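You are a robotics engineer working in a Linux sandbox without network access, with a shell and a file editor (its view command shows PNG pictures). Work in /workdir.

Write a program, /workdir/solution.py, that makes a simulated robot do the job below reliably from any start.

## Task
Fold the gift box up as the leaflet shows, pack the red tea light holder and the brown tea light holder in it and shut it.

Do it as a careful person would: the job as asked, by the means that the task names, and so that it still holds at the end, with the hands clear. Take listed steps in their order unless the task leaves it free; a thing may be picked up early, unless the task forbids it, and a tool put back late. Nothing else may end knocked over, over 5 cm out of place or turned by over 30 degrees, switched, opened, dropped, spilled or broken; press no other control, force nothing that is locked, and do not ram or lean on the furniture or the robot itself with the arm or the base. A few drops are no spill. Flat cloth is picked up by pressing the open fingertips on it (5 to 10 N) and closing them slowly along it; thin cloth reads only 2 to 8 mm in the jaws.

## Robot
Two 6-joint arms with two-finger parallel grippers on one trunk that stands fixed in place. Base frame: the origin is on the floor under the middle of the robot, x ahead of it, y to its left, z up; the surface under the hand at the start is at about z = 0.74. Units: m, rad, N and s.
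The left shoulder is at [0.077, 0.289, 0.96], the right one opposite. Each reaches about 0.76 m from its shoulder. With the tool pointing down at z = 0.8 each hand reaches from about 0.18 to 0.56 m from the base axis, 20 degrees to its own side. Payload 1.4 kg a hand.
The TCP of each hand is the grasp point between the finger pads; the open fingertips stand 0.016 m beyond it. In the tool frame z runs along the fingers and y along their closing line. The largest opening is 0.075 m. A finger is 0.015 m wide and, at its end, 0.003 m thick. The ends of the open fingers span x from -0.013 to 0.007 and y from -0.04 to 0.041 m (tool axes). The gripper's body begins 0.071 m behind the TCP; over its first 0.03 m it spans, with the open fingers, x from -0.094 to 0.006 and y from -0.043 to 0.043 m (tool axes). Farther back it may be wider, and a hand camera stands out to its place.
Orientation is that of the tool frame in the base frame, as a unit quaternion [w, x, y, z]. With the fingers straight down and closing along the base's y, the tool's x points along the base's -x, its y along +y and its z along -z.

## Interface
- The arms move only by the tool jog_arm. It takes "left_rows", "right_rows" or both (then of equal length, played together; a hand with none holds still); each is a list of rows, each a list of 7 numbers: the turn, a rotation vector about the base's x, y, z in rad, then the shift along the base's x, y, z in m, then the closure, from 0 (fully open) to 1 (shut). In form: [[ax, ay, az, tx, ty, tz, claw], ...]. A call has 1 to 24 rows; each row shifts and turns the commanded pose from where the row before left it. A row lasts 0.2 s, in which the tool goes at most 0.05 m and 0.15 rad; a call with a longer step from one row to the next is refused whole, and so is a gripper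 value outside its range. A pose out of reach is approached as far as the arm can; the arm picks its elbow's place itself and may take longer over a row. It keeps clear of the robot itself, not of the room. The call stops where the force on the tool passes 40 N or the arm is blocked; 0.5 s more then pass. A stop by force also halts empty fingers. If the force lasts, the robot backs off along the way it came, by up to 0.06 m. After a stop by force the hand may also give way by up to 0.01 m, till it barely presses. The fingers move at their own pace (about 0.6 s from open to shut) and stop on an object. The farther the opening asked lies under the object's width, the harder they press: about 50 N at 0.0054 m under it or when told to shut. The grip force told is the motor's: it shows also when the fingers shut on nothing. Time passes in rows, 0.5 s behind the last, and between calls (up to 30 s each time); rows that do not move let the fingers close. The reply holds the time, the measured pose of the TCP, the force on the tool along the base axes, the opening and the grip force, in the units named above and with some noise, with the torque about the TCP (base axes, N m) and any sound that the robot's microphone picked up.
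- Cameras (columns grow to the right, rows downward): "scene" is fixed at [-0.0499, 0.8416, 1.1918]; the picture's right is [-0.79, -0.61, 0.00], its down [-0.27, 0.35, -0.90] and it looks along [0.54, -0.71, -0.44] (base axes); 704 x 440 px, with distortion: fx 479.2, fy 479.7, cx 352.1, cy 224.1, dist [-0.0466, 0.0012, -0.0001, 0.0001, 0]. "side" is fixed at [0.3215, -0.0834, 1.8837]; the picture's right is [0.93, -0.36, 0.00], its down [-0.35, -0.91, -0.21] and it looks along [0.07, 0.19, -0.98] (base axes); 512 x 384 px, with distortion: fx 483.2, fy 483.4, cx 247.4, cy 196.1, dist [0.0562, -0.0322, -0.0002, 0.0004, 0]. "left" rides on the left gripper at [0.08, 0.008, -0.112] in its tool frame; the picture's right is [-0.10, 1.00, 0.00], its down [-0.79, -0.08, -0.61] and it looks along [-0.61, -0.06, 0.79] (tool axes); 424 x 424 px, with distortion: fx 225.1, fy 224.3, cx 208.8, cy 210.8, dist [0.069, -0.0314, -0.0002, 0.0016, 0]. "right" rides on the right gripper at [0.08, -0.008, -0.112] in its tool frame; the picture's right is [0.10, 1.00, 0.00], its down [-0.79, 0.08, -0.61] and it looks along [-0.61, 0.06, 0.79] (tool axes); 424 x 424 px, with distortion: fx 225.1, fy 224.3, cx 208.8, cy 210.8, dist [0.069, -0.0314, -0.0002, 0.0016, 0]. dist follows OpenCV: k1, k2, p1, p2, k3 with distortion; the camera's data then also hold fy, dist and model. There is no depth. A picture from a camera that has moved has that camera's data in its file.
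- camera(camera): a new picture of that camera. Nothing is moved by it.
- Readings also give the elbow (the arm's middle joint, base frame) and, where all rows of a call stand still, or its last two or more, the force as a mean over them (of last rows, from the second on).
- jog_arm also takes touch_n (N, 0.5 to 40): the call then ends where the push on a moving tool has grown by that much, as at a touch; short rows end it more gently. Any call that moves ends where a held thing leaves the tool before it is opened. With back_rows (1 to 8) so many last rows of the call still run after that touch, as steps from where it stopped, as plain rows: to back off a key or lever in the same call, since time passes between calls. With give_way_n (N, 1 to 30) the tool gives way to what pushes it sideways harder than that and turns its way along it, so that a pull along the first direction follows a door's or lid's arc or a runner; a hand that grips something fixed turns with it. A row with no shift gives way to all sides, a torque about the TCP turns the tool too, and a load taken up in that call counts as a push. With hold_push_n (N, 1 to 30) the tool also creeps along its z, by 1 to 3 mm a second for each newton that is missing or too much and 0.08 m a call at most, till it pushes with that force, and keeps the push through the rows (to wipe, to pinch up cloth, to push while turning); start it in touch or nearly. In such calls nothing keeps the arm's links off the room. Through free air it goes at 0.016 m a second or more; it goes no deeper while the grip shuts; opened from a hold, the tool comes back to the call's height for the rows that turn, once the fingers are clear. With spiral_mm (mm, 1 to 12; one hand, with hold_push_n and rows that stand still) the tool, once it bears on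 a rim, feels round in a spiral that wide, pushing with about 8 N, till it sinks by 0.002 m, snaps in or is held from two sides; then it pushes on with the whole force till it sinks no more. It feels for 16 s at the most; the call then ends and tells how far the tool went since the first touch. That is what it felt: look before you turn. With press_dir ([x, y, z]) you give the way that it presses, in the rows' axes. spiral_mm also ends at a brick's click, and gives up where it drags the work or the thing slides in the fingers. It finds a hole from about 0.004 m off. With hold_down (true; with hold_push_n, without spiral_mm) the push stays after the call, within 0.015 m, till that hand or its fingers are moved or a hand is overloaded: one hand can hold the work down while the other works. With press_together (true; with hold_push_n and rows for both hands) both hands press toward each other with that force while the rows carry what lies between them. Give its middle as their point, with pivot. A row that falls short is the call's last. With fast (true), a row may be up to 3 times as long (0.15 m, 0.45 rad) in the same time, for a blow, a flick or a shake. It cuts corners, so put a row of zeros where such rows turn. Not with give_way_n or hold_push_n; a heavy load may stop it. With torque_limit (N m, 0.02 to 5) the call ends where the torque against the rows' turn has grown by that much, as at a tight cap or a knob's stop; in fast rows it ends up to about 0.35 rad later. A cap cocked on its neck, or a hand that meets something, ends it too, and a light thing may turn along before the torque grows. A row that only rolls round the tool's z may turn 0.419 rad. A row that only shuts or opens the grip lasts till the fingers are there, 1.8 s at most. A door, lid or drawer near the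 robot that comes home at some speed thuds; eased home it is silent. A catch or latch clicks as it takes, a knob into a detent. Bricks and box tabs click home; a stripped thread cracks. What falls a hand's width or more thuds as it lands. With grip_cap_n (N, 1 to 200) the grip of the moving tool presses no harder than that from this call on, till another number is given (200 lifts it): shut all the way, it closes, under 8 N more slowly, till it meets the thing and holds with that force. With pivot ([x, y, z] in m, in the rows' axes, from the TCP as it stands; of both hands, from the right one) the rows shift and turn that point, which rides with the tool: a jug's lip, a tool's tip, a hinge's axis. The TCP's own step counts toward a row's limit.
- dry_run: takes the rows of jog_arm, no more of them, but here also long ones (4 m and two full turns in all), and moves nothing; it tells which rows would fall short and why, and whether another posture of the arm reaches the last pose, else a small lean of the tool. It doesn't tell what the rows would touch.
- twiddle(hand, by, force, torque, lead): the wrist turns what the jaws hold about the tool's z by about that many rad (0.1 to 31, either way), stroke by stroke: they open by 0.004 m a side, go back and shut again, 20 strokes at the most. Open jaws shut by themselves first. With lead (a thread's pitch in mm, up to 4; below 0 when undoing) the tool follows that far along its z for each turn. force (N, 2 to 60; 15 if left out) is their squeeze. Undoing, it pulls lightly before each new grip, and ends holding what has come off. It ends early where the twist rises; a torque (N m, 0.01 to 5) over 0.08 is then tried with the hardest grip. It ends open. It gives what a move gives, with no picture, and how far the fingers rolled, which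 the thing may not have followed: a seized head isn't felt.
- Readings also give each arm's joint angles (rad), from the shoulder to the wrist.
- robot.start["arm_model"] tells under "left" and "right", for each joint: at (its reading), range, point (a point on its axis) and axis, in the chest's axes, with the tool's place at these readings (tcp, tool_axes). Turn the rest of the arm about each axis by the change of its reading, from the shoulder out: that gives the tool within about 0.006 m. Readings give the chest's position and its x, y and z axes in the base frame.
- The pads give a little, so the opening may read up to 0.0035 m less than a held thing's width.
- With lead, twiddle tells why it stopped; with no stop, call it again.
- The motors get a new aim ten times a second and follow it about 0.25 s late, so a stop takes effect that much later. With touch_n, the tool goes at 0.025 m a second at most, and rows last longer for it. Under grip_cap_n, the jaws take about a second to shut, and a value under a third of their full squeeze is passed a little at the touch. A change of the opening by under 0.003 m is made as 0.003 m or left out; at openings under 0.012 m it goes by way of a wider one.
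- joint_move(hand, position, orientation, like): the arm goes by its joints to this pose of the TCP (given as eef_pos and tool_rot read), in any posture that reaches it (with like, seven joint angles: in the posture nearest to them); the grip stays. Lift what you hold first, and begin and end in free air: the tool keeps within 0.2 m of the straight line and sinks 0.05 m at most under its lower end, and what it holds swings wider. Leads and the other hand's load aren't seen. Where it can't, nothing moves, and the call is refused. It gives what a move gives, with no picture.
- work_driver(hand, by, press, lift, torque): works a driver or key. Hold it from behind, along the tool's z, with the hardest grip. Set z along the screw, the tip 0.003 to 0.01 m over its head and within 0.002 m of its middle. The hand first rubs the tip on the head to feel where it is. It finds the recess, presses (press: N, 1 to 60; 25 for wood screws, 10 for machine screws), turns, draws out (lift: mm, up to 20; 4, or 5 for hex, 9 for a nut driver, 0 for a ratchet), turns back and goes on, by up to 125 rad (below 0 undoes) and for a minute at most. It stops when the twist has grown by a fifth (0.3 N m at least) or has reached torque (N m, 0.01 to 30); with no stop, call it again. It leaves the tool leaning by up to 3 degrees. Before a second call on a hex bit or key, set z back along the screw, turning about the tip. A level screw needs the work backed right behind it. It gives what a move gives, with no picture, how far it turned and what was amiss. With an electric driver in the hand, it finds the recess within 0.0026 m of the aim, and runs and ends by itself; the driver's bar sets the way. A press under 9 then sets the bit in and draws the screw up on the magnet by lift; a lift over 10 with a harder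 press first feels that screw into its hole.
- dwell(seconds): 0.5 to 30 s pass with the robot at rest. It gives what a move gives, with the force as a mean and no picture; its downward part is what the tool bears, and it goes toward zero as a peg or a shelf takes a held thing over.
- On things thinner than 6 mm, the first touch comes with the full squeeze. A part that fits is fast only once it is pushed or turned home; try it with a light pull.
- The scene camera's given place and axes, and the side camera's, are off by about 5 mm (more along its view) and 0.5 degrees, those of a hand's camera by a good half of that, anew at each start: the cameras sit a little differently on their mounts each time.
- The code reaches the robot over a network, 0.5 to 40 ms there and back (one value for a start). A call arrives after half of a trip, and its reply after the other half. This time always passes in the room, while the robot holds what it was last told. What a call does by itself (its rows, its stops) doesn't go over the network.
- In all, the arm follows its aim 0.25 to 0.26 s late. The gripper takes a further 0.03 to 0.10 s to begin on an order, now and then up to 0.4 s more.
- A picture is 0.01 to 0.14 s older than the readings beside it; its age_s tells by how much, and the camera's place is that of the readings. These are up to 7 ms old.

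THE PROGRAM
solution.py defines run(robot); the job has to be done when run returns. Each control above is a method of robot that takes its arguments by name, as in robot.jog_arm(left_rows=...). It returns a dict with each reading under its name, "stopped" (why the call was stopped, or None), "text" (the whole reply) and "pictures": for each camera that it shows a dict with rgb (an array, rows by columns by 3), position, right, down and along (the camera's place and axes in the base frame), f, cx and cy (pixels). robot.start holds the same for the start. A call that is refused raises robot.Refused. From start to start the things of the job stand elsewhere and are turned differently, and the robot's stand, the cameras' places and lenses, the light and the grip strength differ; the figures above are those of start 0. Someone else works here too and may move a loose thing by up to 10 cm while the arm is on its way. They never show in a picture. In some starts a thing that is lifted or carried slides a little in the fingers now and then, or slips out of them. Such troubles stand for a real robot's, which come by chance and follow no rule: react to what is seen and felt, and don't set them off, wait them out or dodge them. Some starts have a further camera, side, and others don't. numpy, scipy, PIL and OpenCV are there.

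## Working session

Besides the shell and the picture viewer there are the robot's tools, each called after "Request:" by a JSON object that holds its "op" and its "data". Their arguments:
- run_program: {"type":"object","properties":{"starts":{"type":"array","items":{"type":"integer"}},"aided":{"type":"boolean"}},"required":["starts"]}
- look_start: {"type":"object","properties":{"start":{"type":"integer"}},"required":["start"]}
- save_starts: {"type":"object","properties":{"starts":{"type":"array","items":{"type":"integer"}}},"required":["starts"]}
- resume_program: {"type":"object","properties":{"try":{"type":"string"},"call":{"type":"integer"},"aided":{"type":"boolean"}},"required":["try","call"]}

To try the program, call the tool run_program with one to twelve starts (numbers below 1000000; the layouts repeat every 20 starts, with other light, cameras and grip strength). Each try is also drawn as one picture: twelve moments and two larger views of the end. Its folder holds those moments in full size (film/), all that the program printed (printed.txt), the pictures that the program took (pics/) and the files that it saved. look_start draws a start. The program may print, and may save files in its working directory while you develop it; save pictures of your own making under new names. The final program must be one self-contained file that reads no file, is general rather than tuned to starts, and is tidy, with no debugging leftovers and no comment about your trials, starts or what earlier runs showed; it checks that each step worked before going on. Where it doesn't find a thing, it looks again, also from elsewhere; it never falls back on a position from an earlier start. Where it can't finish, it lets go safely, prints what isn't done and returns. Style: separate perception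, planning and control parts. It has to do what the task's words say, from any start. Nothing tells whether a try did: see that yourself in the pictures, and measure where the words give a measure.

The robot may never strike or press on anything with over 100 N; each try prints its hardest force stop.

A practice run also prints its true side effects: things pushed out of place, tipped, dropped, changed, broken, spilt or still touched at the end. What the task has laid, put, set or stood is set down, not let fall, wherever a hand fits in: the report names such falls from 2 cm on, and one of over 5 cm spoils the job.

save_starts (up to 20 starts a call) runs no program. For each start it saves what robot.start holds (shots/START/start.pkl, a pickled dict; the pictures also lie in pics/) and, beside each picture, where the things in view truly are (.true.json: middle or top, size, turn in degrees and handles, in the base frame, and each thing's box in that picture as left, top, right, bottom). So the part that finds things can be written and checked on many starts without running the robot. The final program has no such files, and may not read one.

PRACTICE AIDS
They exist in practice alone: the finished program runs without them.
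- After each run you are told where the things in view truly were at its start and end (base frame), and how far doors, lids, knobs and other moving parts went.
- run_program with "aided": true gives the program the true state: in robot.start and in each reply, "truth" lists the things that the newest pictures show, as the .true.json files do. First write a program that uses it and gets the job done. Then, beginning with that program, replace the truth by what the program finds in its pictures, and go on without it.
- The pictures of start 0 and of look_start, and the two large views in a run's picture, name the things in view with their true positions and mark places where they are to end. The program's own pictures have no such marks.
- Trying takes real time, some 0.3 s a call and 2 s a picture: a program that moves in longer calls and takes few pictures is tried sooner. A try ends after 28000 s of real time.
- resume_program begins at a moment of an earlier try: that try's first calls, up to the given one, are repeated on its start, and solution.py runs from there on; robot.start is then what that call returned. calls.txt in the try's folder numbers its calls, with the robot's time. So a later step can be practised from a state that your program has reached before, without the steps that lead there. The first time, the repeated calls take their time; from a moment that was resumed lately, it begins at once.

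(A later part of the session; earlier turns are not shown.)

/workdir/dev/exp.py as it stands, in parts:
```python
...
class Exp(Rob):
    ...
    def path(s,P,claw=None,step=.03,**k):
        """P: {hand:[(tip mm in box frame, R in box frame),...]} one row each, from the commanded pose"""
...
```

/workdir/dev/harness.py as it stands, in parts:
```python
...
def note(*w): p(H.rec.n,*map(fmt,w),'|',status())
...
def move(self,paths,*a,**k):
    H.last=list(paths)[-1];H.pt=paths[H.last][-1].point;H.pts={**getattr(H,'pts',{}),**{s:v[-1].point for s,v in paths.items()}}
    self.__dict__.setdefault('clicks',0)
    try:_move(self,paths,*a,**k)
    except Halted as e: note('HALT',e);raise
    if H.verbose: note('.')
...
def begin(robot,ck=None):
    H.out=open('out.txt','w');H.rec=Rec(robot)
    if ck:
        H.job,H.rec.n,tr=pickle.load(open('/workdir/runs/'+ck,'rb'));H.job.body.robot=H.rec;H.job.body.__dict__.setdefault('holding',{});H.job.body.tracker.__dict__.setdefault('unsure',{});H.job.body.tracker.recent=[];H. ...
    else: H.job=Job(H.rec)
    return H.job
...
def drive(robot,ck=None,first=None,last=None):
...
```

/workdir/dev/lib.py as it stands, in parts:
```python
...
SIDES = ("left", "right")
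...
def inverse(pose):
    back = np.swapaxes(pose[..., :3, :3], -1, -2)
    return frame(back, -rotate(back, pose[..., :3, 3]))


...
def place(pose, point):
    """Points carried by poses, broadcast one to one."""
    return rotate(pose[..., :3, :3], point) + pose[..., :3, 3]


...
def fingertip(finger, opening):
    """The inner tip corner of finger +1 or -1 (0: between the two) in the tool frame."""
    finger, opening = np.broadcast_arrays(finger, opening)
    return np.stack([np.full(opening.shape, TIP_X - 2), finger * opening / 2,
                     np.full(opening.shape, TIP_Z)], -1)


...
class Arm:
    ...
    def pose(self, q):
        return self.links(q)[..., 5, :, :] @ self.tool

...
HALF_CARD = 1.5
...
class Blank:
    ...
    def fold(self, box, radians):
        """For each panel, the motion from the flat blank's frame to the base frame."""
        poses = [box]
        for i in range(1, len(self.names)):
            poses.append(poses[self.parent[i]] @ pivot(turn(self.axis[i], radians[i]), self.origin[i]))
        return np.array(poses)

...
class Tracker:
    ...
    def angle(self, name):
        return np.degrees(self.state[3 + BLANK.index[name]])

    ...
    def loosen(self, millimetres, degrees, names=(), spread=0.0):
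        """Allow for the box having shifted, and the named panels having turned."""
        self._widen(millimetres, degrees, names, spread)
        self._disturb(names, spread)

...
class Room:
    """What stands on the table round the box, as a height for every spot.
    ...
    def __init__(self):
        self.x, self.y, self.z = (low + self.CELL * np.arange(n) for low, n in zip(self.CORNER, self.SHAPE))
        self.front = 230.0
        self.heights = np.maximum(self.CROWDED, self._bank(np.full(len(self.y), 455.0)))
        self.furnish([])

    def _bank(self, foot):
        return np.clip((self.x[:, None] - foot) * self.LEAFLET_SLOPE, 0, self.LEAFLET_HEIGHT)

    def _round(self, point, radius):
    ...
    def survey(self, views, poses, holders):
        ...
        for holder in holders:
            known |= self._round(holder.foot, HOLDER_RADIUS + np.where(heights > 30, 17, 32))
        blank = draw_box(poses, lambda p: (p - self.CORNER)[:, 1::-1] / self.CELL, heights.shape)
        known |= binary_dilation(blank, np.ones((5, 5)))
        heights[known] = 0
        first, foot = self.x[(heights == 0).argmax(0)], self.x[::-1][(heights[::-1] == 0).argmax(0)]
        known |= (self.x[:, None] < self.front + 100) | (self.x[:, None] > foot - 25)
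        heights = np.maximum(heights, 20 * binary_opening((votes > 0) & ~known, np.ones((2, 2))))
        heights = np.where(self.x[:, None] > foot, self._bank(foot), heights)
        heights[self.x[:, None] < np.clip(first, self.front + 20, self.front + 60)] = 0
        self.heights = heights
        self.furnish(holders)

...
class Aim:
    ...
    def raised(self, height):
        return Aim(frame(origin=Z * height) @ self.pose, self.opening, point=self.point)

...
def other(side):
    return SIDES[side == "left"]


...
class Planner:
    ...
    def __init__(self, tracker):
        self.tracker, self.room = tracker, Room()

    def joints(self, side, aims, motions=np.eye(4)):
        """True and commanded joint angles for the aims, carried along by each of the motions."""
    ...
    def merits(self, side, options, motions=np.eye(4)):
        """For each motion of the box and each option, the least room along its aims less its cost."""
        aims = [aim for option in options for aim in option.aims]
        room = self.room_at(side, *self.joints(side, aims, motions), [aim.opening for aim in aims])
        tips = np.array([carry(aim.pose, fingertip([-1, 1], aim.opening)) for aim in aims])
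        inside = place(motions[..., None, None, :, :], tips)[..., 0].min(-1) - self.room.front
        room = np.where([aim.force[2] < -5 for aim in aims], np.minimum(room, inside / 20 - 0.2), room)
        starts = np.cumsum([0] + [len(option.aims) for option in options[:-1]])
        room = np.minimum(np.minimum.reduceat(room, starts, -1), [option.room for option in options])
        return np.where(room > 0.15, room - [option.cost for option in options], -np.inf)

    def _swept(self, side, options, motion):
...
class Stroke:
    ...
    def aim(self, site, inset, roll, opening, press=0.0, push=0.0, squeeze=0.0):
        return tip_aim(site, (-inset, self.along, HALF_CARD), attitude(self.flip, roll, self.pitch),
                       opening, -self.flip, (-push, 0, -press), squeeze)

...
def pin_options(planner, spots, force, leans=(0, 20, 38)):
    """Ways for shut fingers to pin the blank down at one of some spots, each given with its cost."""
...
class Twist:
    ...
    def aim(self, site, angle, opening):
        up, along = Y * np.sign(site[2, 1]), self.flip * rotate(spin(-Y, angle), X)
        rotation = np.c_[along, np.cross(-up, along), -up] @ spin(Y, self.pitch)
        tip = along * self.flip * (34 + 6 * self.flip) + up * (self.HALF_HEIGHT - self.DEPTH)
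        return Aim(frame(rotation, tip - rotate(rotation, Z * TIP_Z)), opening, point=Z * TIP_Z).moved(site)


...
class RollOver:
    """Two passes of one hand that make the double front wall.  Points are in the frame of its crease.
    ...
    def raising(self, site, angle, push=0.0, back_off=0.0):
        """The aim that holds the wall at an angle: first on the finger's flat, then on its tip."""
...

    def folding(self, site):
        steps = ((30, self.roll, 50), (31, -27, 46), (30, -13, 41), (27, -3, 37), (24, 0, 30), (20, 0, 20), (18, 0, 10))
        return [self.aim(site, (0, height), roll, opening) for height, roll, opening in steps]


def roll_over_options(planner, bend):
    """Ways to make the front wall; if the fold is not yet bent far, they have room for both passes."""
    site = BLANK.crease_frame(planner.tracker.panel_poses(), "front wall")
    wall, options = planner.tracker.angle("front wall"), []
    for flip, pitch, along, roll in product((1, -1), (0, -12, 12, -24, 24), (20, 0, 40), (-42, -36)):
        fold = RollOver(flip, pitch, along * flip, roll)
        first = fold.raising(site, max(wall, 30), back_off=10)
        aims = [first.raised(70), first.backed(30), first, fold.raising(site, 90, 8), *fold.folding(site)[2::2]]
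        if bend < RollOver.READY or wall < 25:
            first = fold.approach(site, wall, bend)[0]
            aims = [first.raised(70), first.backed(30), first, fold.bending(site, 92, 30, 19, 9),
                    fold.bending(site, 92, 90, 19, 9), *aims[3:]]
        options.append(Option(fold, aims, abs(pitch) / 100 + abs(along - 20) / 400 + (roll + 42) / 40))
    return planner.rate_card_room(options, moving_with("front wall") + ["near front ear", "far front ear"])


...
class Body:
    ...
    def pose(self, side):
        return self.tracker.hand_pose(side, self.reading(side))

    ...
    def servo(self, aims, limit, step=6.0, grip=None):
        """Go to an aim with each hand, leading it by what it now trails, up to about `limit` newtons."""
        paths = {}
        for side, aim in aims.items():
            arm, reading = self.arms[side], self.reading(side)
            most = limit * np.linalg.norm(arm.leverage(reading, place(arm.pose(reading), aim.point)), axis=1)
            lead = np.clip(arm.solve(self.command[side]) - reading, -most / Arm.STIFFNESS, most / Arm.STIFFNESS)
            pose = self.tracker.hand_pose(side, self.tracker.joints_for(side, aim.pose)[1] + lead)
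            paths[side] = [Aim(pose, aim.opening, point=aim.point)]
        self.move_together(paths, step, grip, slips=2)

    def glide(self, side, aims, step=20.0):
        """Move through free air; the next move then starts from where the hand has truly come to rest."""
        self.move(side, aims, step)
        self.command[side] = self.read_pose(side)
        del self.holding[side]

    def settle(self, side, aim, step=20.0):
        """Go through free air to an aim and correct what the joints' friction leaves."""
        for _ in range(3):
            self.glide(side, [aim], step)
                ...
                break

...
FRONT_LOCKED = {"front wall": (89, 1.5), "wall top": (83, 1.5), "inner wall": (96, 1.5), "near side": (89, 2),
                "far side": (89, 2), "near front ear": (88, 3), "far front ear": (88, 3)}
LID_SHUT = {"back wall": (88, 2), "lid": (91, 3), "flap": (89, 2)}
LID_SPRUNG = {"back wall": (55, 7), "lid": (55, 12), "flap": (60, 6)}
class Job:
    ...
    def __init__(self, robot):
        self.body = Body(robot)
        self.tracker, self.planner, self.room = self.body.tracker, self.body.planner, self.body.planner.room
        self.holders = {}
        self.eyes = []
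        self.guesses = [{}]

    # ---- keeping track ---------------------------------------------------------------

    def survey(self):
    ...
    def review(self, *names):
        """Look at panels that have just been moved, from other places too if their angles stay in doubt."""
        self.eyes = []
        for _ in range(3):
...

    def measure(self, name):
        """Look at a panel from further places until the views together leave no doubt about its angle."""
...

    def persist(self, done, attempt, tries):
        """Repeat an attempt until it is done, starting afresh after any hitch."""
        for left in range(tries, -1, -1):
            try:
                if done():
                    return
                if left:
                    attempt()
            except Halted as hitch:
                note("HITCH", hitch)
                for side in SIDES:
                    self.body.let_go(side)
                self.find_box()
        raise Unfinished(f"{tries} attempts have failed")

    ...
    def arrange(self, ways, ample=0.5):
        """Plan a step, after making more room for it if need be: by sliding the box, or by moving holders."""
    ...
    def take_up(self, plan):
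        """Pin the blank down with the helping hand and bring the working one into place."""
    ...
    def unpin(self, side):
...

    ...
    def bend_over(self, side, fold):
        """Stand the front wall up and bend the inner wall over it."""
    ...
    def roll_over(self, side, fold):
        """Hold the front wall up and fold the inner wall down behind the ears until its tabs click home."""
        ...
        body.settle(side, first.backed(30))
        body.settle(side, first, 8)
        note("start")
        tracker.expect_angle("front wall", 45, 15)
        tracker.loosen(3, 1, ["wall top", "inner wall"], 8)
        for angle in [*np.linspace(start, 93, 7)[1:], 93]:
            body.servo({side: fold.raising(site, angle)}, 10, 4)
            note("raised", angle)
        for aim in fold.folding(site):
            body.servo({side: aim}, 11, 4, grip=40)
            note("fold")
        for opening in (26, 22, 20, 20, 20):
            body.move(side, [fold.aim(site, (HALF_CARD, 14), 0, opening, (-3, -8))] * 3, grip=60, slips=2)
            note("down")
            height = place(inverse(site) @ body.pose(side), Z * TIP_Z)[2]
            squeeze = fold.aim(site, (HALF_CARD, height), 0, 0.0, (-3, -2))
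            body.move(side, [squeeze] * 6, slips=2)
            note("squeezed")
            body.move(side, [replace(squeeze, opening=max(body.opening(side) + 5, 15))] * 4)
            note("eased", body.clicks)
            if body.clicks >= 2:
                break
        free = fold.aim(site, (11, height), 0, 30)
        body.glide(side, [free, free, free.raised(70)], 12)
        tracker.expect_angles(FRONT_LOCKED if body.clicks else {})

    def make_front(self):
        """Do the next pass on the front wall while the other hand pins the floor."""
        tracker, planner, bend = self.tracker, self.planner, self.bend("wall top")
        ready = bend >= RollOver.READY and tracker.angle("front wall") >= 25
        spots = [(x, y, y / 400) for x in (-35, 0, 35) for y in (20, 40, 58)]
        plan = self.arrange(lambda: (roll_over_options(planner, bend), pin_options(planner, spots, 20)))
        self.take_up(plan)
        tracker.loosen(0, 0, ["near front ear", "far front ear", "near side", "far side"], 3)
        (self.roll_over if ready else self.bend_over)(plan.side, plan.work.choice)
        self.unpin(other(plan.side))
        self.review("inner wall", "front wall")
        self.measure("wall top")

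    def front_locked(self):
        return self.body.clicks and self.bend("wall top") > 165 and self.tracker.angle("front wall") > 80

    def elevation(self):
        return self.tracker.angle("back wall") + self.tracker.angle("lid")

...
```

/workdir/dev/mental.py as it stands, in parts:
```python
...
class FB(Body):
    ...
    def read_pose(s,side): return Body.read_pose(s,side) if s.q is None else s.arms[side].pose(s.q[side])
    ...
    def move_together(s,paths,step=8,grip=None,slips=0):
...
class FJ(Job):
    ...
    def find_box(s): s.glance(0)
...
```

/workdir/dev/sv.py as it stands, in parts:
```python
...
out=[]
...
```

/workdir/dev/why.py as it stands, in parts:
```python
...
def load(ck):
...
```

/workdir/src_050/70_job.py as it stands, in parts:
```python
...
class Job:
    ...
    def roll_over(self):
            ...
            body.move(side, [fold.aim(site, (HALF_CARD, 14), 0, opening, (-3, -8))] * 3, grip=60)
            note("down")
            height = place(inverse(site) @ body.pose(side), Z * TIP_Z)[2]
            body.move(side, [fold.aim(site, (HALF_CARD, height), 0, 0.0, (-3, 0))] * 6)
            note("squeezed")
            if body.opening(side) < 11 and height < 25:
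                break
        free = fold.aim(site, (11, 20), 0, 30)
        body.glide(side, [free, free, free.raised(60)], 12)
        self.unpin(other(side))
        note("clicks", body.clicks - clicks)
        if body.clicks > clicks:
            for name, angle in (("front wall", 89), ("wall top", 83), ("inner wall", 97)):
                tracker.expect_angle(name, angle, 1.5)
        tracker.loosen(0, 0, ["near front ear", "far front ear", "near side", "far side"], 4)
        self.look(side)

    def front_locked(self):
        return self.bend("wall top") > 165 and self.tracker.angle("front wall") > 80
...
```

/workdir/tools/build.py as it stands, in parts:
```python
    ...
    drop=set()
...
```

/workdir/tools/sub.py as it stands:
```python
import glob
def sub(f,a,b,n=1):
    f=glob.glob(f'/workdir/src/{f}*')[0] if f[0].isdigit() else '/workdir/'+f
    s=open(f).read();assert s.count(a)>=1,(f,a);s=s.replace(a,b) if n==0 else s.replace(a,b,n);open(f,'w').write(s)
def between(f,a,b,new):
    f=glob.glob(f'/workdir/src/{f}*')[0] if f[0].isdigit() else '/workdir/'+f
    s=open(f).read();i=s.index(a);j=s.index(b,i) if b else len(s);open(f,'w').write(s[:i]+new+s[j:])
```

```bash
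cd /workdir; cp -r src src_069; cat > /tmp/e.py <<'E'
from sub import *
sub('40','''        self.heights = np.maximum(self.CROWDED, self._bank(np.full(len(self.y), 455.0)))
''','''        self.heights = np.maximum(self.CROWDED, self._bank(np.full(len(self.y), 455.0), 575.0))
''')
sub('40','''    def _bank(self, foot):
        return np.clip((self.x[:, None] - foot) * self.LEAFLET_SLOPE, 0, self.LEAFLET_HEIGHT)
''','''    def _bank(self, foot, wall):
        """The heights of leaflets that lean back from a foot line, and of the wall behind them."""
        heights = np.clip((self.x[:, None] - foot) * self.LEAFLET_SLOPE, 0, self.LEAFLET_HEIGHT)
        return np.where(self.x[:, None] > wall, np.inf, heights)
''')
sub('40','''        heights = np.where(self.x[:, None] > foot, self._bank(foot), heights)
''','''        wall = max(np.percentile(foot, 90), np.median(foot[abs(self.y) < 450]) + 100)
        heights = np.where(self.x[:, None] > np.minimum(foot, wall), self._bank(foot, wall), heights)
''')
sub('50','''        self.tracker, self.room = tracker, Room()
''','''        self.tracker, self.room = tracker, Room()
        self.missed = {side: [] for side in SIDES}
''')
sub('50','''        return np.where(room > 0.15, room - [option.cost for option in options], -np.inf)
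''','''        costs = np.maximum.reduceat(self._misgivings(side, aims, motions), starts, -1) + [option.cost for option in options]
        return np.where(room > 0.15, room - costs, -np.inf)

    def _misgivings(self, side, aims, motions):
        """A cost for aims that are like those which this hand has failed to reach through free air."""
        poses = motions[..., None, :, :] @ np.array([aim.pose for aim in aims])
        unlike = [np.linalg.norm((poses - pose) / (1, 1, 1, 100), axis=(-2, -1)) for pose in self.missed[side]]
        return 0.3 * np.maximum(1 - np.reshape(unlike, (-1, *poses.shape[:-2])), 0).sum(0)
''')
sub('60','''        self.move(side, aims, step)
        self.command[side] = self.read_pose(side)
''','''        try:
            self.move(side, aims, step)
        except Halted:
            self.planner.missed[side].append(aims[-1].pose)
            raise
        self.command[side] = self.read_pose(side)
''')
sub('60','self.move_together(paths, step, grip, slips=2)','self.move_together(paths, step, grip, slips=5)')
between('50','    def folding(self, site):','def roll_over_options','''    def folding(self, site):
        steps = ((30, self.roll, 50), (31, -27, 46), (30, -13, 41), (27, -3, 37), (24, 0, 30), (18, 0, 28), (12, 0, 28),
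                 (8, 0, 28))
        return [self.aim(site, (0, height), roll, opening) for height, roll, opening in steps]

    def squeezing(self, site, roll, opening, press):
        """The aim that has the double wall between the jaws; rolling inwards then draws the inner wall down."""
        return self.aim(site, (HALF_CARD, 8), roll, opening, (-3, -press))


''')
sub('50','''fold.raising(site, 90, 8), *fold.folding(site)[2::2]]''','''fold.raising(site, 90, 8), *fold.folding(site)[2::2],
                fold.squeezing(site, 5, 9, 12)]''')
between('70','''        for aim in fold.folding(site):''','    def front_locked','''        for aim in fold.folding(site):
            body.servo({side: aim}, 11, 4, grip=12)
            note("fold")
        for _ in range(6):
            body.move(side, [fold.squeezing(site, 0, 0, 2)] * 8, grip=60, slips=3)
            note("squeezed")
            body.move(side, [fold.squeezing(site, roll, 0, 12) for roll in (0, 3, 3, 6, 6, 6, 6)], slips=3)
            note("rocked")
            body.move(side, [fold.squeezing(site, 0, opening, 2) for opening in (0, 0, 16, 16, 16, 16)], slips=3)
            note("eased", body.clicks)
            if body.clicks >= 2:
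                break
        free = fold.aim(site, (11, 8), 0, 30)
        body.glide(side, [free, free, free.raised(70)], 12)

    def make_front(self):
        """Do the next pass on the front wall while the other hand pins the floor."""
        tracker, planner = self.tracker, self.planner
        bend = max(self.bend("wall top"), RollOver.READY * self.rolled)
        ready = bend >= RollOver.READY and tracker.angle("front wall") >= 25
        spots = [(x, y, y / 400) for x in (-35, 0, 35) for y in (20, 40, 58)]
        plan = self.arrange(lambda: (roll_over_options(planner, bend), pin_options(planner, spots, 20)))
        self.take_up(plan)
        tracker.loosen(0, 0, ["near front ear", "far front ear", "near side", "far side"], 3)
        if ready:
            self.rolled, self.guesses = True, [FRONT_LOCKED, FRONT_SPRUNG]
            self.roll_over(plan.side, plan.work.choice)
            self.unpin(other(plan.side))
            self.find_box()
        else:
            self.bend_over(plan.side, plan.work.choice)
            self.unpin(other(plan.side))
            self.review("inner wall", "front wall")
            self.measure("wall top")

''')
sub('70','''LID_SHUT = ''','''FRONT_SPRUNG = {"front wall": (52, 5), "wall top": (54, 3), "inner wall": (55, 8)}
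LID_SHUT = ''')
sub('70','''        self.guesses = [{}]

''','''        self.guesses = [{}]
        self.rolled = False

''')
sub('70','''        for left in range(tries, -1, -1):
''','''        self.planner.missed = {side: [] for side in SIDES}
        for left in range(tries, -1, -1):
''')
E
PYTHONPATH=tools python3 /tmp/e.py; python3 tools/build.py; sed -i "s/H.job.__dict__.setdefault('guesses',\[{}\]);/H.job.__dict__.setdefault('guesses',[{}]);H.job.__dict__.setdefault('rolled',False);H.job.planner.__dict__.setdefault('missed',{'left':[],'right':[]});/" dev/harness.py; grep -c rolled dev/harness.py; cat dev/sv.py; cat dev/mental.py | head -60
```

```text
1
"""redo a run's survey offline: dev/sv.py RUN.. -> view/a.png"""
import sys,glob,json,pickle,time;sys.path.insert(0,'/workdir/dev')
from harness import *
from PIL import Image
lib.note=lambda *a:0
Tracker.observe=_obs=__import__('harness')._obs
out=[]
for run in sys.argv[1:]:
    ck=sorted(glob.glob(f'runs/{run}/ck*.pkl'),key=lambda f:int(f.split('ck')[-1][:-4]))[0];j,n,_=pickle.load(open(ck,'rb'));b=j.body;T=j.tracker
    old=T.box[:2,3];views=[]
    for f in sorted(glob.glob(f'runs/{run}/pics/*.json')):
        k,side=f.split('/')[-1][:-5].split('_')[:2]
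        if side not in SIDES or int(k)==0 or len(views)>=10 or 'true' in f: continue
        d=json.load(open(f));d['rgb']=np.array(Image.open(f[:-5]+'.png').convert('RGB'));d.setdefault('f',d.get('fx'))
        hand=View(d).pose@inverse(b.lenses[side].given_mount);v=HandView(d,side,b.arms[side].solve(hand),hand);v.mount=b.lenses[side].mount
        v.hide_own_hand(75);v.classify(np.median(b.table_colours[side],0));views.append(v)
    T.__init__(T.arms)
    for v in views: b.place_view(v)
    t=time.time();ok=T.discover(views)
    for v in views: b.place_view(v)
    j.holders={h.colour:h for h in sorted((h for v in views for h in find_holders(v,np.array([400,-50,TABLE]),400)),key=lambda h:h.clarity)}
    j.room.survey(views,T.panel_poses(),list(j.holders.values()))
    print(run,len(views),ok,old,T.box[:2,3],np.degrees(T.state[2]).round(),j.room.front,round(time.time()-t))
    h=j.room.heights;im=cv2.applyColorMap(np.uint8(np.clip(h*1.2+40*(h>0),0,255)),cv2.COLORMAP_HOT)
    im[draw_box(T.panel_poses(),lambda p:(p-Room.CORNER)[:,1::-1]/5,h.shape)>0]=(0,200,0)
    for o in j.holders.values(): im[j.room._round(o.foot,28)]=(255,100,0)
    out.append(cv2.resize(im[::-1,::-1][10:],None,fx=2,fy=2,interpolation=0))
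out+=[0*out[0]]*(len(out)%2)
cv2.imwrite('view/a.png',np.vstack([np.hstack(out[i:i+2]) for i in range(0,len(out),2)]))
"""kinematic walk through the whole job on the 20 layouts (no physics)"""
import sys,glob,json,pickle,time,traceback; sys.path.insert(0,'/workdir/dev')
import lib; from lib import *
np.set_printoptions(precision=0,suppress=True,linewidth=200)
def layout(n):
    T={}
    for f in glob.glob(f'/workdir/shots/{n}/pics/*.true.json'):
        for t in json.load(open(f))['things']:
            if 'centre' in t: T[t['name'],tuple(t['centre'])]=t
    T=list(T.values());g=lambda k:[np.array(t['centre'])*1000 for t in T if t['name']==k]
    box=[t for t in T if t['name']=='gift box'][0]
    ref={'mill head':(335,-193),'maple band':(225,-193),'mill collar':(255,-288),'mill knob':(355,-288),'mill foot':(405,-408)}
    d=[g(k)[0][:2]-v for k,v in ref.items() if g(k)]
    return box,g('tea light holder'),(d[0].round() if d else None),g('gift box leaflet')
LOG=[]
class FB(Body):
    def __init__(s,robot):
        s.q=None;super().__init__(robot);s.q={k:s.arms[k].solve(Body.read_pose(s,k)) for k in SIDES};s.w=dict(s.wanted_opening);s.bad=set()
        for k in SIDES:
            v=HandView(robot.start['pictures'][k],k,s.q[k],s.read_pose(k));v.hide_own_hand(75);s.lenses[k]=v
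    def read_pose(s,side): return Body.read_pose(s,side) if s.q is None else s.arms[side].pose(s.q[side])
    def reading(s,side): return s.q[side]
    def opening(s,side): return max(s.w[side],2.5)
    def wait(s,t): pass
    def view(s,side): return None
    def move_together(s,paths,step=8,grip=None,slips=0):
        s.holding.update({k:v[-1] for k,v in paths.items()})
        who=[f.name for f in traceback.extract_stack() if f.name not in('move','glide','settle','move_together','servo')][-1]
        for side,aims in paths.items():
            tr,cm=s.planner.joints(side,aims);arm=s.arms[side];w=np.array([a.opening for a in aims])
            if np.isnan(cm).any(): LOG.append(f'!reach:{who}');raise Halted('reach')
            o=other(side);oc=s.arms[o].solve(s.command[o])
            for tag,v in (('lim',arm.margin(cm).min()*100),('guard',body_clearance(arm.spheres(cm,w)).min()),('room',(s.planner.room.clearance(arm.spheres(tr,w))-SPHERE_RADII).min()),
                          ('arms',arm_clearance(arm.spheres(cm,w),s.arms[o].spheres(oc,s.w[o])).min())):
                if v<0 and (tag,who) not in s.bad: s.bad.add((tag,who));LOG.append(f'!{tag}{v:.0f}:{who}')
            s.q[side]=tr[-1];s.command[side]=arm.pose(cm[-1]);s.wanted_opening[side]=w[-1];s.w[side]=56 if w[-1]==40 else w[-1]
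        s.clicks+=who=='roll_over'
class FJ(Job):
    def glance(s,side):
        s.tracker.covariance=np.eye(36)*1e-6;s.tracker.unsure=type(s.tracker.unsure)();return True
    def find_box(s): s.glance(0)
    def find_holder(s,c): pass
    def spot_holder(s,*a): return True
    def stroke(s,side,name,stroke,goal,hold):
        a=Job.stroke(s,side,name,stroke,goal,hold)
        if s.bend(name)<40: s.tracker.expect_angle(name,s.tracker.angle(name)+(12 if name!='wall top' else 0),1)
        s.look(side);return a
def note(*w):
    if w[0]=='plan': LOG.append(f'{w[1][0]}{w[2]:.1f}')
    if w[0]=='slide': LOG.append(f'[{w[1][0]}>{w[3][0]:.0f},{w[3][1]:.0f},{w[4]:.0f}]')
    if w[0]=='carry': LOG.append(f'<{w[1][0]}{w[2]:.1f} p{w[3].pitch} {"box" if w[4].foot[2]>741 else w[4].foot[:2]}>')
    if w[0]=='HITCH': LOG.append(f'HITCH({w[1]})')
lib.note=note;lib.both=lambda *a:0;lib.Body=FB
EXTRA=json.load(open('/workdir/dev/extra.json'))
def make(n):
    class R: start=pickle.load(open(f'/workdir/shots/{n}/start.pkl','rb'))
    j=FJ(R);box,hs,d,leaf=layout(n);e=EXTRA.get(str(n),{})
    d=np.array(e['d']) if 'd' in e else d;hs=hs+[np.r_[h,0] for h in e.get('h',[])]
    j.tracker.expect_box(frame(spin(Z,box['yaw']),np.array(box['centre'])*1000),1,1);r=j.room;r.front=132+d[0]
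    ly=leaf[0][1] if leaf else box['centre'][1]*1000+60
```

```bash
cd /workdir; export OMP_NUM_THREADS=1 OPENBLAS_NUM_THREADS=1; sed -i 's/np.median(foot\[abs(self.y) < 450\]) + 100/np.percentile(foot[abs(self.y) < 450], 30) + 105/' src/40_scene.py; python3 tools/build.py; sed -n 60,70p dev/mental.py; cat > dev/res.py <<'E'
import sys,glob;sys.path.insert(0,'/workdir/dev')
from harness import *
def resume(robot,first,last,runs='069_*'):
    """picks the checkpoint whose clock matches"""
    t=robot.start['clock']
    for f in glob.glob(f'/workdir/runs/{runs}/out.txt'):
        for l in open(f):
            w=l.split()
            if '=== MARK' in l and abs(float(w[5])-t)<1.01:
                ck=f.split('/')[3]+f'/ck{w[0]}.pkl'
                j=pickle.load(open('/workdir/runs/'+ck,'rb'))[0]
                if np.allclose(j.body.reply['left_eef_pos'],robot.start['left_eef_pos'],atol=.003): return drive(robot,ck,first,last) if first else begin(robot,ck)
    raise ValueError('no checkpoint')
E
cat > solution.py <<'E'
import sys;sys.path.insert(0,'/workdir/dev')
from res import *
@guarded
def run(robot):
    resume(robot,'R','R')
E
python3 dev/sv.py 069_start24 069_start27
```

```text
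    ly=leaf[0][1] if leaf else box['centre'][1]*1000+60
    foot=np.where((abs(r.y-ly)<215)|(r.y<-190+d[1]),468+d[0],610+d[0]);h=r._bank(foot)
    for x,y,rad,hh in [(335,-193,28,65),(225,-193,33,35),(255,-288,28,50),(355,-288,12,30),(405,-408,35,150)]+[(290,642+60*k,20,130) for k in range(4)]+[(195,677+60*k,18,60) for k in range(4)]+[(400,700,65,50)]:
        h=np.maximum(h,r._round(np.array([x,y])+d,rad)*hh)
    r.heights=h;j.holders={c:Holder(c,np.r_[p[:2],TABLE],1) for c,p in zip(('red','brown'),hs)};r.furnish(list(j.holders.values()));j.look(0)
    return j
def walk(n):
    LOG.clear();t=time.time()
    try:
        j=make(n);j.survey=lambda:0
        for tag,(_,step) in zip('- S S T E E E E R W W P B H H D x x'.split(),j.steps()): LOG.append(tag+':');step()
069_start24 10 True [260.8 179.7] [260.7 179.7] 10.0 125.0 12
069_start27 10 True [247.2 174.4] [247.2 174.4] 3.0 135.0 12
```

Request:
{"op": "resume_program", "data": {"try": "069_start32", "call": 304, "aided": true}}

```text
start 32: the program ran to its end; ended at 1000 s after 86 calls; force stops 0; side effects: none; picture: runs/079_start32/film.png
truly, at the start (base frame, m): gift box middle [0.321, -0.036, 0.741], turned -5.0 degrees; tea light holder middle [0.281, -0.3, 0.749], turned -21.0 degrees; gift box inside top [0.321, -0.035, 0.743], turned -5.0 degrees; tea light holder middle [0.558, -0.246, 0.749], turned -75.0 degrees; gift box left side middle [0.211, -0.028, 0.741], turned to 0.0 degrees (shut 90.0, open 0.0); gift box back wall middle [0.329, 0.069, 0.741], turned to -0.0 degrees (shut 90.0, open 0.0); gift box left back ear middle [0.219, 0.077, 0.741], turned to 0.0 degrees (shut 90.0, open 0.0); gift box front wall middle [0.313, -0.142, 0.741], turned to -0.0 degrees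 (shut 90.0, open 0.0); gift box left front ear middle [0.202, -0.135, 0.741], turned to -0.0 degrees (shut 90.0, open 0.0); gift box right side middle [0.431, -0.045, 0.741], turned to 0.0 degrees (shut 90.0, open 0.0); gift box right back ear middle [0.439, 0.06, 0.741], turned to 0.0 degrees (shut 90.0, open 0.0); gift box inner wall middle [0.308, -0.196, 0.741], turned to 0.0 degrees (shut 90.0, open 0.0); gift box lid middle [0.337, 0.169, 0.741], turned to 0.0 degrees (shut 90.0, open 0.0); gift box left lid wing middle [0.238, 0.18, 0.741], turned to 0.0 degrees (shut 90.0, open 0.0); gift box wall top middle [0.31, -0.169, 0.741], turned to -0.0 degrees (shut 90.0, open 0.0); mill head middle [0.385, -0.393, 0.759], turned -90.0 degrees
truly, at the end (base frame, m): gift box middle [0.317, 0.029, 0.741], turned -15.0 degrees; tea light holder middle [0.281, -0.3, 0.749], turned -21.0 degrees; gift box inside top [0.317, 0.031, 0.743], turned -15.0 degrees; tea light holder middle [0.558, -0.246, 0.749], turned -75.0 degrees; gift box wall top middle [0.297, -0.047, 0.79], turned to 78.5 degrees (shut 90.0, open 0.0); gift box inner wall middle [0.298, -0.043, 0.767], turned to 100.5 degrees (shut 90.0, open 0.0); gift box front wall middle [0.296, -0.05, 0.766], turned to 89.5 degrees (shut 90.0, open 0.0); gift box right front ear middle [0.353, -0.061, 0.766], turned to 89.6 degrees (shut 90.0, open 0.0); gift box left front ear middle [0.241, -0.032, 0.766], turned to 89.6 degrees (shut 90.0, open 0.0); gift box right side middle [0.401, 0.007, 0.766], turned to 88.8 degrees (shut 90.0, open 0.0); gift box left side middle [0.233, 0.052, 0.766], turned to 88.8 degrees (shut 90.0, open 0.0); gift box right back ear middle [0.396, 0.093, 0.766], turned to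 83.2 degrees (shut 90.0, open 0.0); gift box left back ear middle [0.28, 0.123, 0.766], turned to 83.7 degrees (shut 90.0, open 0.0); gift box back wall middle [0.344, 0.132, 0.742], turned to 0.0 degrees (shut 90.0, open 0.0); gift box leaflet middle [0.583, 0.034, 0.887], turned -90.0 degrees; gift box lid middle [0.37, 0.229, 0.742], turned to -0.0 degrees (shut 90.0, open 0.0)
truly, parts that move: gift box left side turns from 90 (shut) to 0 (open) degrees: 0 at the start, 0 to 142.4 on the way, 88.8 at the end; gift box back wall turns from 90 (shut) to 0 (open) degrees: -0 at the start, -0.8 to 0.3 on the way, 0 at the end; gift box left back ear turns from 90 (shut) to 0 (open) degrees: 0 at the start, -17.7 to 140.7 on the way, 83.7 at the end; gift box front wall turns from 90 (shut) to 0 (open) degrees: -0 at the start, -0.2 to 91.8 on the way, 89.5 at the end; gift box left front ear turns from 90 (shut) to 0 (open) degrees: -0 at the start, -17.8 to 140.4 on the way, 89.6 at the end; gift box right side turns from 90 (shut) to 0 (open) degrees: 0 at the start, 0 to 145.5 on the way, 88.8 at the end; gift box right back ear turns from 90 (shut) to 0 (open) degrees: 0 at the start, -26.3 to 139.8 on the way, 83.2 at the end; gift box inner wall turns from 90 (shut) to 0 (open) degrees: 0 at the start, 0 to 110.3 on the way, 100.5 at the end
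```

Request:
{"op": "resume_program", "data": {"try": "069_start33", "call": 478, "aided": true}}

```text
start 33: the program ran to its end; ended at 1488 s after 142 calls; force stops 0; side effects: none; picture: runs/080_start33/film.png
truly, at the start (base frame, m): gift box middle [0.236, 0.131, 0.741], turned 2.0 degrees; tea light holder middle [0.283, -0.149, 0.749], turned -130.0 degrees; gift box inside top [0.236, 0.132, 0.743], turned 2.0 degrees; tea light holder middle [0.451, -0.105, 0.749], turned -72.0 degrees; gift box right side middle [0.346, 0.135, 0.741], turned to 0.0 degrees (shut 90.0, open 0.0); mill foot middle [0.405, -0.458, 0.827], turned -90.0 degrees; gift box right front ear middle [0.35, 0.027, 0.741], turned to -0.0 degrees (shut 90.0, open 0.0); pepper mill leaflet middle [0.533, -0.458, 0.887], turned -90.0 degrees; mill barrel middle [0.39, -0.663, 0.775], turned -90.0 degrees; gift box front wall middle [0.24, 0.025, 0.741], turned to -0.0 degrees (shut 90.0, open 0.0); gift box leaflet middle [0.532, 0.202, 0.887], turned -90.0 degrees; gift box right back ear middle [0.342, 0.24, 0.741], turned to 0.0 degrees (shut 90.0, open 0.0); gift box wall top middle [0.241, -0.002, 0.741], turned to -0.0 degrees (shut 90.0, open 0.0); gift box back wall middle [0.232, 0.236, 0.741], turned to -0.0 degrees (shut 90.0, open 0.0); gift box inner wall middle [0.242, -0.029, 0.741], turned to 0.0 degrees (shut 90.0, open 0.0); mill knob middle [0.355, -0.338, 0.75], turned -90.0 degrees
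truly, at the end (base frame, m): gift box middle [0.303, 0.163, 0.741], turned -1.0 degrees; tea light holder middle [0.227, -0.174, 0.749], turned -132.0 degrees; gift box inside top [0.303, 0.164, 0.743], turned -1.0 degrees; tea light holder middle [0.283, -0.426, 0.749], turned -87.0 degrees; gift box wall top middle [0.302, 0.084, 0.79], turned to 78.8 degrees (shut 90.0, open 0.0); gift box inner wall middle [0.302, 0.088, 0.767], turned to 100.2 degrees (shut 90.0, open 0.0); gift box left side middle [0.216, 0.164, 0.766], turned to 88.8 degrees (shut 90.0, open 0.0); gift box front wall middle [0.302, 0.081, 0.766], turned to 89.5 degrees (shut 90.0, open 0.0); gift box left front ear middle [0.244, 0.085, 0.766], turned to 89.6 degrees (shut 90.0, open 0.0); gift box left back ear middle [0.245, 0.245, 0.766], turned to 83.0 degrees (shut 90.0, open 0.0); gift box right side middle [0.39, 0.161, 0.766], turned to 89.0 degrees (shut 90.0, open 0.0); gift box right front ear middle [0.36, 0.083, 0.766], turned to 89.6 degrees (shut 90.0, open 0.0); mill foot middle [0.405, -0.458, 0.827], turned -90.0 degrees; gift box right back ear middle [0.365, 0.243, 0.766], turned to 83.3 degrees (shut 90.0, open 0.0); mill collar middle [0.255, -0.338, 0.748], turned -90.0 degrees; mill barrel middle [0.39, -0.663, 0.775], turned -90.0 degrees
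truly, parts that move: gift box right side turns from 90 (shut) to 0 (open) degrees: 0 at the start, 0 to 90.8 on the way, 89 at the end; gift box right front ear turns from 90 (shut) to 0 (open) degrees: -0 at the start, -0 to 123.5 on the way, 89.6 at the end; gift box front wall turns from 90 (shut) to 0 (open) degrees: -0 at the start, -0 to 93 on the way, 89.5 at the end; gift box right back ear turns from 90 (shut) to 0 (open) degrees: 0 at the start, 0 to 83.5 on the way, 83.3 at the end; gift box wall top turns from 90 (shut) to 0 (open) degrees: -0 at the start, -0 to 97.8 on the way, 78.8 at the end; gift box back wall turns from 90 (shut) to 0 (open) degrees: -0 at the start, -0 to 0.3 on the way, 0.1 at the end; gift box inner wall turns from 90 (shut) to 0 (open) degrees: 0 at the start, 0 to 108.5 on the way, 100.2 at the end; gift box left back ear turns from 90 (shut) to 0 (open) degrees: 83.2 at the start, 83 to 83.2 on the way, 83 at the end
```

```bash
cd /workdir; for r in 079_start32 080_start33; do cat runs/$r/out.txt | grep -vE "raised|swept|fold|under|start " | sed -E 's/ [LR][BF]?(8[0-9]|9[0-2])\??\b//g; s/\?//g' | cut -c1-130 | tail -n +2; done
```

```text
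306   look l q0.82/0.97 j[-1  3  2]  err [-7  2  1]
312   look r q0.85/0.95 j[1 1 1]  err [-8  2  1]
345   look r q0.66/0.88 j[ 0  0 -2] F=49~(51) T=27~(57) I=10~(32) err [-7  2  1]
347   look r q0.91/0.95 j[ 0 -1  1] F=51~(51) T=60~(57) I=28(32) RB=84~(83) err [-7  2  1]
349   look r q0.76/0.95 j[ 2  1 -1] F=54(51) T=56(57) RB=87~(83) err [-8  2  1]
349 plan right 0.5 RollOver(flip=-1, pitch=12, along=0, roll=-42) [-0.  54.8  4. ] | r [ 35.5 -78.8 155.4] F[0 0 0] f2 w75 g0 | F5
352   look l q0.80/0.96 j[ 0 -1  1] RB=81(83) err [-8  1  1]
359   look r q0.85/0.97 j[-1  0  1] LF=82~(84) err [-8  1  1]
379 squeezed | r [  0.  -75.7  10.6] F[ 0  2 -2] f2 w9 g38 | F90 I110 T70
380 rocked | r [ -0.1 -76.7  10.5] F[  1   2 -11] f14 w9 g57 | F90 I104 T76
381 eased 0 | r [  2.5 -80.2   8.5] F[0 2 0] f5 w17 g2 | F90 I102 T76
382 squeezed | r [  3.1 -75.5   8.3] F[ 0  3 -2] f3 w8 g57 | F90 I104 T77
383 rocked | r [  2.4 -76.5   8.8] F[  0   2 -11] f14 w9 g56 | F90 I101 T80 [(383, 'heard', 'click, click')]
384 eased 2 | r [  3.8 -80.5   7.4] F[ 0  2 -1] f8 w16 g1 | F90 I100 T78
389   look l q0.89/0.99 j[ 3 -5 -1] T=83(78) I=96(100) err [-7  3  1]
389   look l q0.74/0.96 j[ 4 -4  0] F=56~(90) T=54(78) I=69~(100) L=84(89) LF=70~(90) R=84(89) RF=84(90) err [-8  2  0]
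389 === MARK R t 999 F90 I100 T78 (317, 29, 0, -15.0, 0)
wall 125 clock 999.1 n 390
480   look l q0.83/0.97 j[-1  3  1] T=14(5) err [-11   3   1]
486   look r q0.74/0.97 j[0 2 1] T=14(5) I=0(11) err [-11   3   1]
521   look r q0.74/0.91 j[ 1 -3 -2] F=50~(52) T=25~(44) I=2~(13) err [-12   3   1]
523   look r q0.80/0.94 j[ 0  1 -1] F=59~(52) T=50~(44) I=-3~(13) RB=90~(83) err [-12   3   1]
526   look l q0.62/0.96 j[ 0  0 -1] F=51(52) T=71~(44) I=-3~(13) RB=83~(83) err [-12   2   1]
528   look l q0.80/0.98 j[ 1 -3 -1] T=38~(44) I=21(13) RB=88(83) err [-12   3   1]
528 plan right 0.5 RollOver(flip=-1, pitch=12, along=0, roll=-42) [-0.  54.8  4. ] | l [ 36.9 -45.1 151. ] F[0 0 0] f7 w75 g0 | F5
531   look l q0.87/0.97 j[-2  2  1] T=36(44) I=21(13) RB=88(83) err [-12   3   1]
537   look r q0.76/0.97 j[-1  1  2] T=35(44) I=21(13) err [-12   3   1]
571   look r q0.75/0.92 j[ 1 -3 -1] F=51~(52) T=25~(57) I=-0~(28) err [-12   3   1]
573   look r q0.83/0.94 j[0 2 1] F=61~(52) T=60~(57) I=-3~(28) LF=78~(84) LB=85~(83) RF=76~(85) RB=90~(83) err [-11   3   1]
575   look r q0.89/0.98 j[ 1 -1 -1] F=55~(52) T=54~(57) I=30(28) LF=101~(84) LB=86~(83) RF=76~(85) RB=86(83) err [-12   3   1]
579   look l q0.92/0.99 j[ 0  0 -1] F=55~(52) T=53(57) LF=84~(84) LB=88~(83) RF=81~(85) err [-11   2   1]
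579 plan right 0.5 RollOver(flip=-1, pitch=12, along=0, roll=-42) [-0.  54.8  4. ] | l [ -4.4  34.4 187.7] F[0 0 0] f6 w75 g0 | F5
581   look l q0.91/0.97 j[1 1 2] F=55(52) T=53(57) LF=84~(84) LB=81~(83) RF=85~(85) err [-12   2   1]
587   look r q0.88/0.97 j[1 0 1] LF=84~(84) LB=81(83) RF=86~(85) err [-12   2   1]
608 squeezed | r [ -0.5 -75.5   7.6] F[ 0  2 -3] f6 w9 g56 | F90 T72 I108
609 rocked | r [ -0.7 -76.    8.1] F[  0   2 -12] f15 w9 g56 | F90 T77 I103
610 eased 0 | r [  0.5 -80.4   6.8] F[ 0  2 -1] f6 w16 g2 | F90 T77 I102
611 squeezed | r [  1.  -75.7   6.9] F[ 0  3 -3] f4 w8 g56 | F90 T77 I103
612 rocked | r [  0.5 -75.7   7.8] F[  0   2 -12] f14 w9 g57 | F90 T80 I100 [(612, 'heard', 'click, click')]
613 eased 2 | r [  1.2 -80.4   6.3] F[ 0  2 -1] f6 w16 g1 | F90 T79 I100
619   look l q0.89/0.99 j[-1 -5 -2] I=96(100) LF=106~(90) err [-10   4   1]
619   look l q0.70/0.93 j[ 0 -4 -2] F=50~(90) T=54(79) I=67~(100) LF=105~(90) RF=104~(90) err [-11   4   1]
619 === MARK R t 1487 F90 T79 I100 (303, 163, 0, -1.0, 0)
wall 126 clock 1487.3 n 620
```

```bash
cd /workdir; grep swept runs/080_start33/out.txt | sed -n 7,21p | cut -c1-120 | sed -E 's/ [LR]B8[0-9]\??//g'; cat > /tmp/e.py <<'E'
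from sub import *
sub('50','''

def roll_over_options''','''
    def pressing(self, site, middle, press):
        """The aim with the shut fingertips on top of the double wall."""
        return self.aim(site, (middle, 50.5), 0, 0.0, (0, -press))


def roll_over_options''')
sub('70','''            note("squeezed")
            body.move(side, [fold.squeezing(site, roll''','''            middle = place(inverse(site) @ body.pose(side), fingertip(0, 0.0))[0]
            note("squeezed")
            body.move(side, [fold.squeezing(site, roll''')
sub('70','''        body.glide(side, [free, free, free.raised(70)], 12)

    def make_front''','''        body.glide(side, [free, free, free.raised(60)], 12)
        if body.clicks:
            body.settle(side, fold.pressing(site, middle, 0).raised(10))
            body.glide(side, [fold.pressing(site, middle, 0).raised(8)] * 3)
            for press in (3, 10, 16, 22, 22, 0):
                body.move(side, [fold.pressing(site, middle, press)], 6)
                note("pressed", press)
            body.glide(side, [fold.pressing(site, middle, 0).raised(30)], 12)

    def make_front''')
E
PYTHONPATH=tools python3 /tmp/e.py; python3 tools/build.py
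```

```text
500 swept | r [  1.6 -86.1  67.6] F[0 3 0] f4 w46 g0 | R85 RF88 F79 T11 I17 L84 LF88
501 swept | r [  0.7 -73.1  65.6] F[ 0  3 -1] f5 w46 g1 | R85 RF91 F91 T12 I16 L84 LF91
502 swept | r [  0.7 -72.8  65.6] F[ 0  5 -2] f7 w46 g1 | R85 RF91 F91 T13 I16 L84 LF91
503 swept | r [  0.3 -70.9  65.5] F[-1  6 -4] f6 w46 g1 | R84 RF97 F91 T16 I18 L84 LF96
504 swept | r [  0.2 -67.3  64.6] F[-1  8 -5] f10 w46 g1 | R84 RF111 F92 T22 I22 L84 LF109
505 swept | r [  0.  -64.6  62.9] F[-1 10 -7] f11 w46 g1 | R84 RF121 F93 T31 I22 L83 LF118
506 swept | r [  0.6 -62.6  61. ] F[-1  9 -7] f10 w45 g0 | R84 RF124 F93 T43 I22 L83 LF119
507 swept | r [  1.  -61.8  59.9] F[ 0  7 -7] f9 w45 g0 | R83 RF123 F93 T48 I22 L82 LF116
508 swept | r [  0.9 -62.8  60.1] F[ 0  4 -8] f11 w45 g0 | R83 RF110 F92 T46 I21 L82 LF106
509 swept | r [  1.3 -60.5  60.3] F[  0   2 -10] f11 w48 g0 | R84 RF107 F92 T49 I21 L82 LF103
510 swept | r [  1.6 -59.5  59.1] F[ -1   1 -12] f14 w44 g0 | R84 RF106 F92 T56 I21 L82 LF103
511 swept | r [  1.1 -58.6  58.8] F[ -1   1 -15] f16 w37 g0 | R84 RF105 F92 T57 I21 L83 LF103
512 swept | r [  1.2 -58.5  58. ] F[ -1   2 -18] f20 w31 g0 | R83 RF105 F92 T60 I21 L83 LF104
513 swept | r [  0.8 -57.7  58.1] F[  0   2 -20] f22 w31 g0 | R84 RF104 F92 T61 I22 L84 LF104
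514 swept | r [  0.5 -57.7  57.7] F[  1   3 -20] f21 w31 g0 | R84 RF105 F92 T62 I22 L84 LF104
```

Request:
{"op": "resume_program", "data": {"try": "069_start32", "call": 304, "aided": true}}

```text
start 32: the program ran to its end; ended at 1017 s after 99 calls; force stops 0; side effects: none; picture: runs/081_start32/film.png
truly, at the start (base frame, m): gift box middle [0.321, -0.036, 0.741], turned -5.0 degrees; tea light holder middle [0.281, -0.3, 0.749], turned -21.0 degrees; gift box inside top [0.321, -0.035, 0.743], turned -5.0 degrees; tea light holder middle [0.558, -0.246, 0.749], turned -75.0 degrees; gift box left side middle [0.211, -0.028, 0.741], turned to 0.0 degrees (shut 90.0, open 0.0); gift box back wall middle [0.329, 0.069, 0.741], turned to -0.0 degrees (shut 90.0, open 0.0); gift box left back ear middle [0.219, 0.077, 0.741], turned to 0.0 degrees (shut 90.0, open 0.0); gift box front wall middle [0.313, -0.142, 0.741], turned to -0.0 degrees (shut 90.0, open 0.0); gift box left front ear middle [0.202, -0.135, 0.741], turned to -0.0 degrees (shut 90.0, open 0.0); gift box right side middle [0.431, -0.045, 0.741], turned to 0.0 degrees (shut 90.0, open 0.0); gift box right back ear middle [0.439, 0.06, 0.741], turned to 0.0 degrees (shut 90.0, open 0.0); gift box inner wall middle [0.308, -0.196, 0.741], turned to 0.0 degrees (shut 90.0, open 0.0); gift box lid middle [0.337, 0.169, 0.741], turned to 0.0 degrees (shut 90.0, open 0.0); gift box left lid wing middle [0.238, 0.18, 0.741], turned to 0.0 degrees (shut 90.0, open 0.0); gift box wall top middle [0.31, -0.169, 0.741], turned to -0.0 degrees (shut 90.0, open 0.0); mill head middle [0.385, -0.393, 0.759], turned -90.0 degrees
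truly, at the end (base frame, m): gift box middle [0.317, 0.031, 0.741], turned -15.0 degrees; tea light holder middle [0.281, -0.3, 0.749], turned -21.0 degrees; gift box inside top [0.317, 0.032, 0.743], turned -15.0 degrees; tea light holder middle [0.558, -0.246, 0.749], turned -75.0 degrees; gift box wall top middle [0.296, -0.045, 0.79], turned to 90.3 degrees (shut 90.0, open 0.0); gift box inner wall middle [0.297, -0.041, 0.766], turned to 88.9 degrees (shut 90.0, open 0.0); gift box front wall middle [0.295, -0.048, 0.766], turned to 89.4 degrees (shut 90.0, open 0.0); gift box right front ear middle [0.352, -0.06, 0.766], turned to 89.6 degrees (shut 90.0, open 0.0); gift box left front ear middle [0.241, -0.03, 0.766], turned to 89.6 degrees (shut 90.0, open 0.0); gift box right side middle [0.4, 0.008, 0.766], turned to 89.8 degrees (shut 90.0, open 0.0); gift box left side middle [0.233, 0.053, 0.766], turned to 89.2 degrees (shut 90.0, open 0.0); gift box right back ear middle [0.396, 0.094, 0.766], turned to 83.2 degrees (shut 90.0, open 0.0); gift box left back ear middle [0.28, 0.125, 0.766], turned to 83.7 degrees (shut 90.0, open 0.0); gift box back wall middle [0.344, 0.133, 0.742], turned to 0.0 degrees (shut 90.0, open 0.0); gift box leaflet middle [0.583, 0.034, 0.887], turned -90.0 degrees; gift box lid middle [0.371, 0.23, 0.742], turned to -0.0 degrees (shut 90.0, open 0.0)
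truly, parts that move: gift box left side turns from 90 (shut) to 0 (open) degrees: 0 at the start, 0 to 90.2 on the way, 89.2 at the end; gift box back wall turns from 90 (shut) to 0 (open) degrees: -0 at the start, -0 to 0.3 on the way, 0 at the end; gift box left back ear turns from 90 (shut) to 0 (open) degrees: 0 at the start, 0 to 83.8 on the way, 83.7 at the end; gift box front wall turns from 90 (shut) to 0 (open) degrees: -0 at the start, -0 to 92 on the way, 89.4 at the end; gift box left front ear turns from 90 (shut) to 0 (open) degrees: -0 at the start, -0 to 106.5 on the way, 89.6 at the end; gift box right side turns from 90 (shut) to 0 (open) degrees: 0 at the start, 0 to 90.2 on the way, 89.8 at the end; gift box right back ear turns from 90 (shut) to 0 (open) degrees: 0 at the start, 0 to 83.4 on the way, 83.2 at the end; gift box inner wall turns from 90 (shut) to 0 (open) degrees: 0 at the start, 0 to 110.7 on the way, 88.9 at the end
```

```bash
cd /workdir; grep -E "pressed|eased|squeezed|MARK|HALT" runs/$(ls runs | tail -1)/out.txt | sed -E 's/ [LR]B8[0-9]\??//g' | cut -c1-130
```

```text
382 squeezed | r [  0.4 -77.7   8.8] F[ 0  2 -2] f4 w8 g39 | L90 F90 LF90 R90 I111 T69 RF90
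384 eased 0 | r [  1.4 -82.5   6.9] F[0 2 0] f7 w16 g1 | L90 F90 LF90 R90 I102 T76 RF90
385 squeezed | r [  1.7 -77.4   7.1] F[ 0  2 -2] f3 w8 g56 | L89 F90 LF90 R90 I103 T77 RF90
387 eased 2 | r [  3.7 -82.2   4.7] F[0 2 1] f6 w16 g2 | L89 F90 LF90 R90 I100 T79 RF90
392 pressed 3 | r [  1.2 -76.7  51.5] F[ 0  0 -3] f5 w0 g42 | L89 F90 LF90 R90 I100 T79 RF90
393 pressed 10 | r [  2.1 -76.5  51.3] F[  0   0 -10] f11 w0 g43 | L89 F90 LF90 R90 I100 T79 RF90
394 pressed 16 | r [  1.5 -75.8  50.8] F[  0   0 -16] f17 w0 g42 | L89 F90 LF90 R90 I92 T87 RF90
395 pressed 22 | r [  1.3 -75.9  51. ] F[  0   0 -22] f21 w0 g42 | L89 F90 LF90 R90 I89 T90 RF90
396 pressed 22 | r [  1.5 -76.   51. ] F[  0   0 -22] f21 w0 g42 | L89 F90 LF90 R90 I89 T90 RF90
397 pressed 0 | r [  0.1 -77.1  51.4] F[0 0 0] f2 w0 g42 | L89 F89 LF90 R90 I89 T90 RF90
402 === MARK R t 1016 L89 F89 LF90 R90 I89 T90 RF90 (317, 31, 0, -15.0, 0)
```

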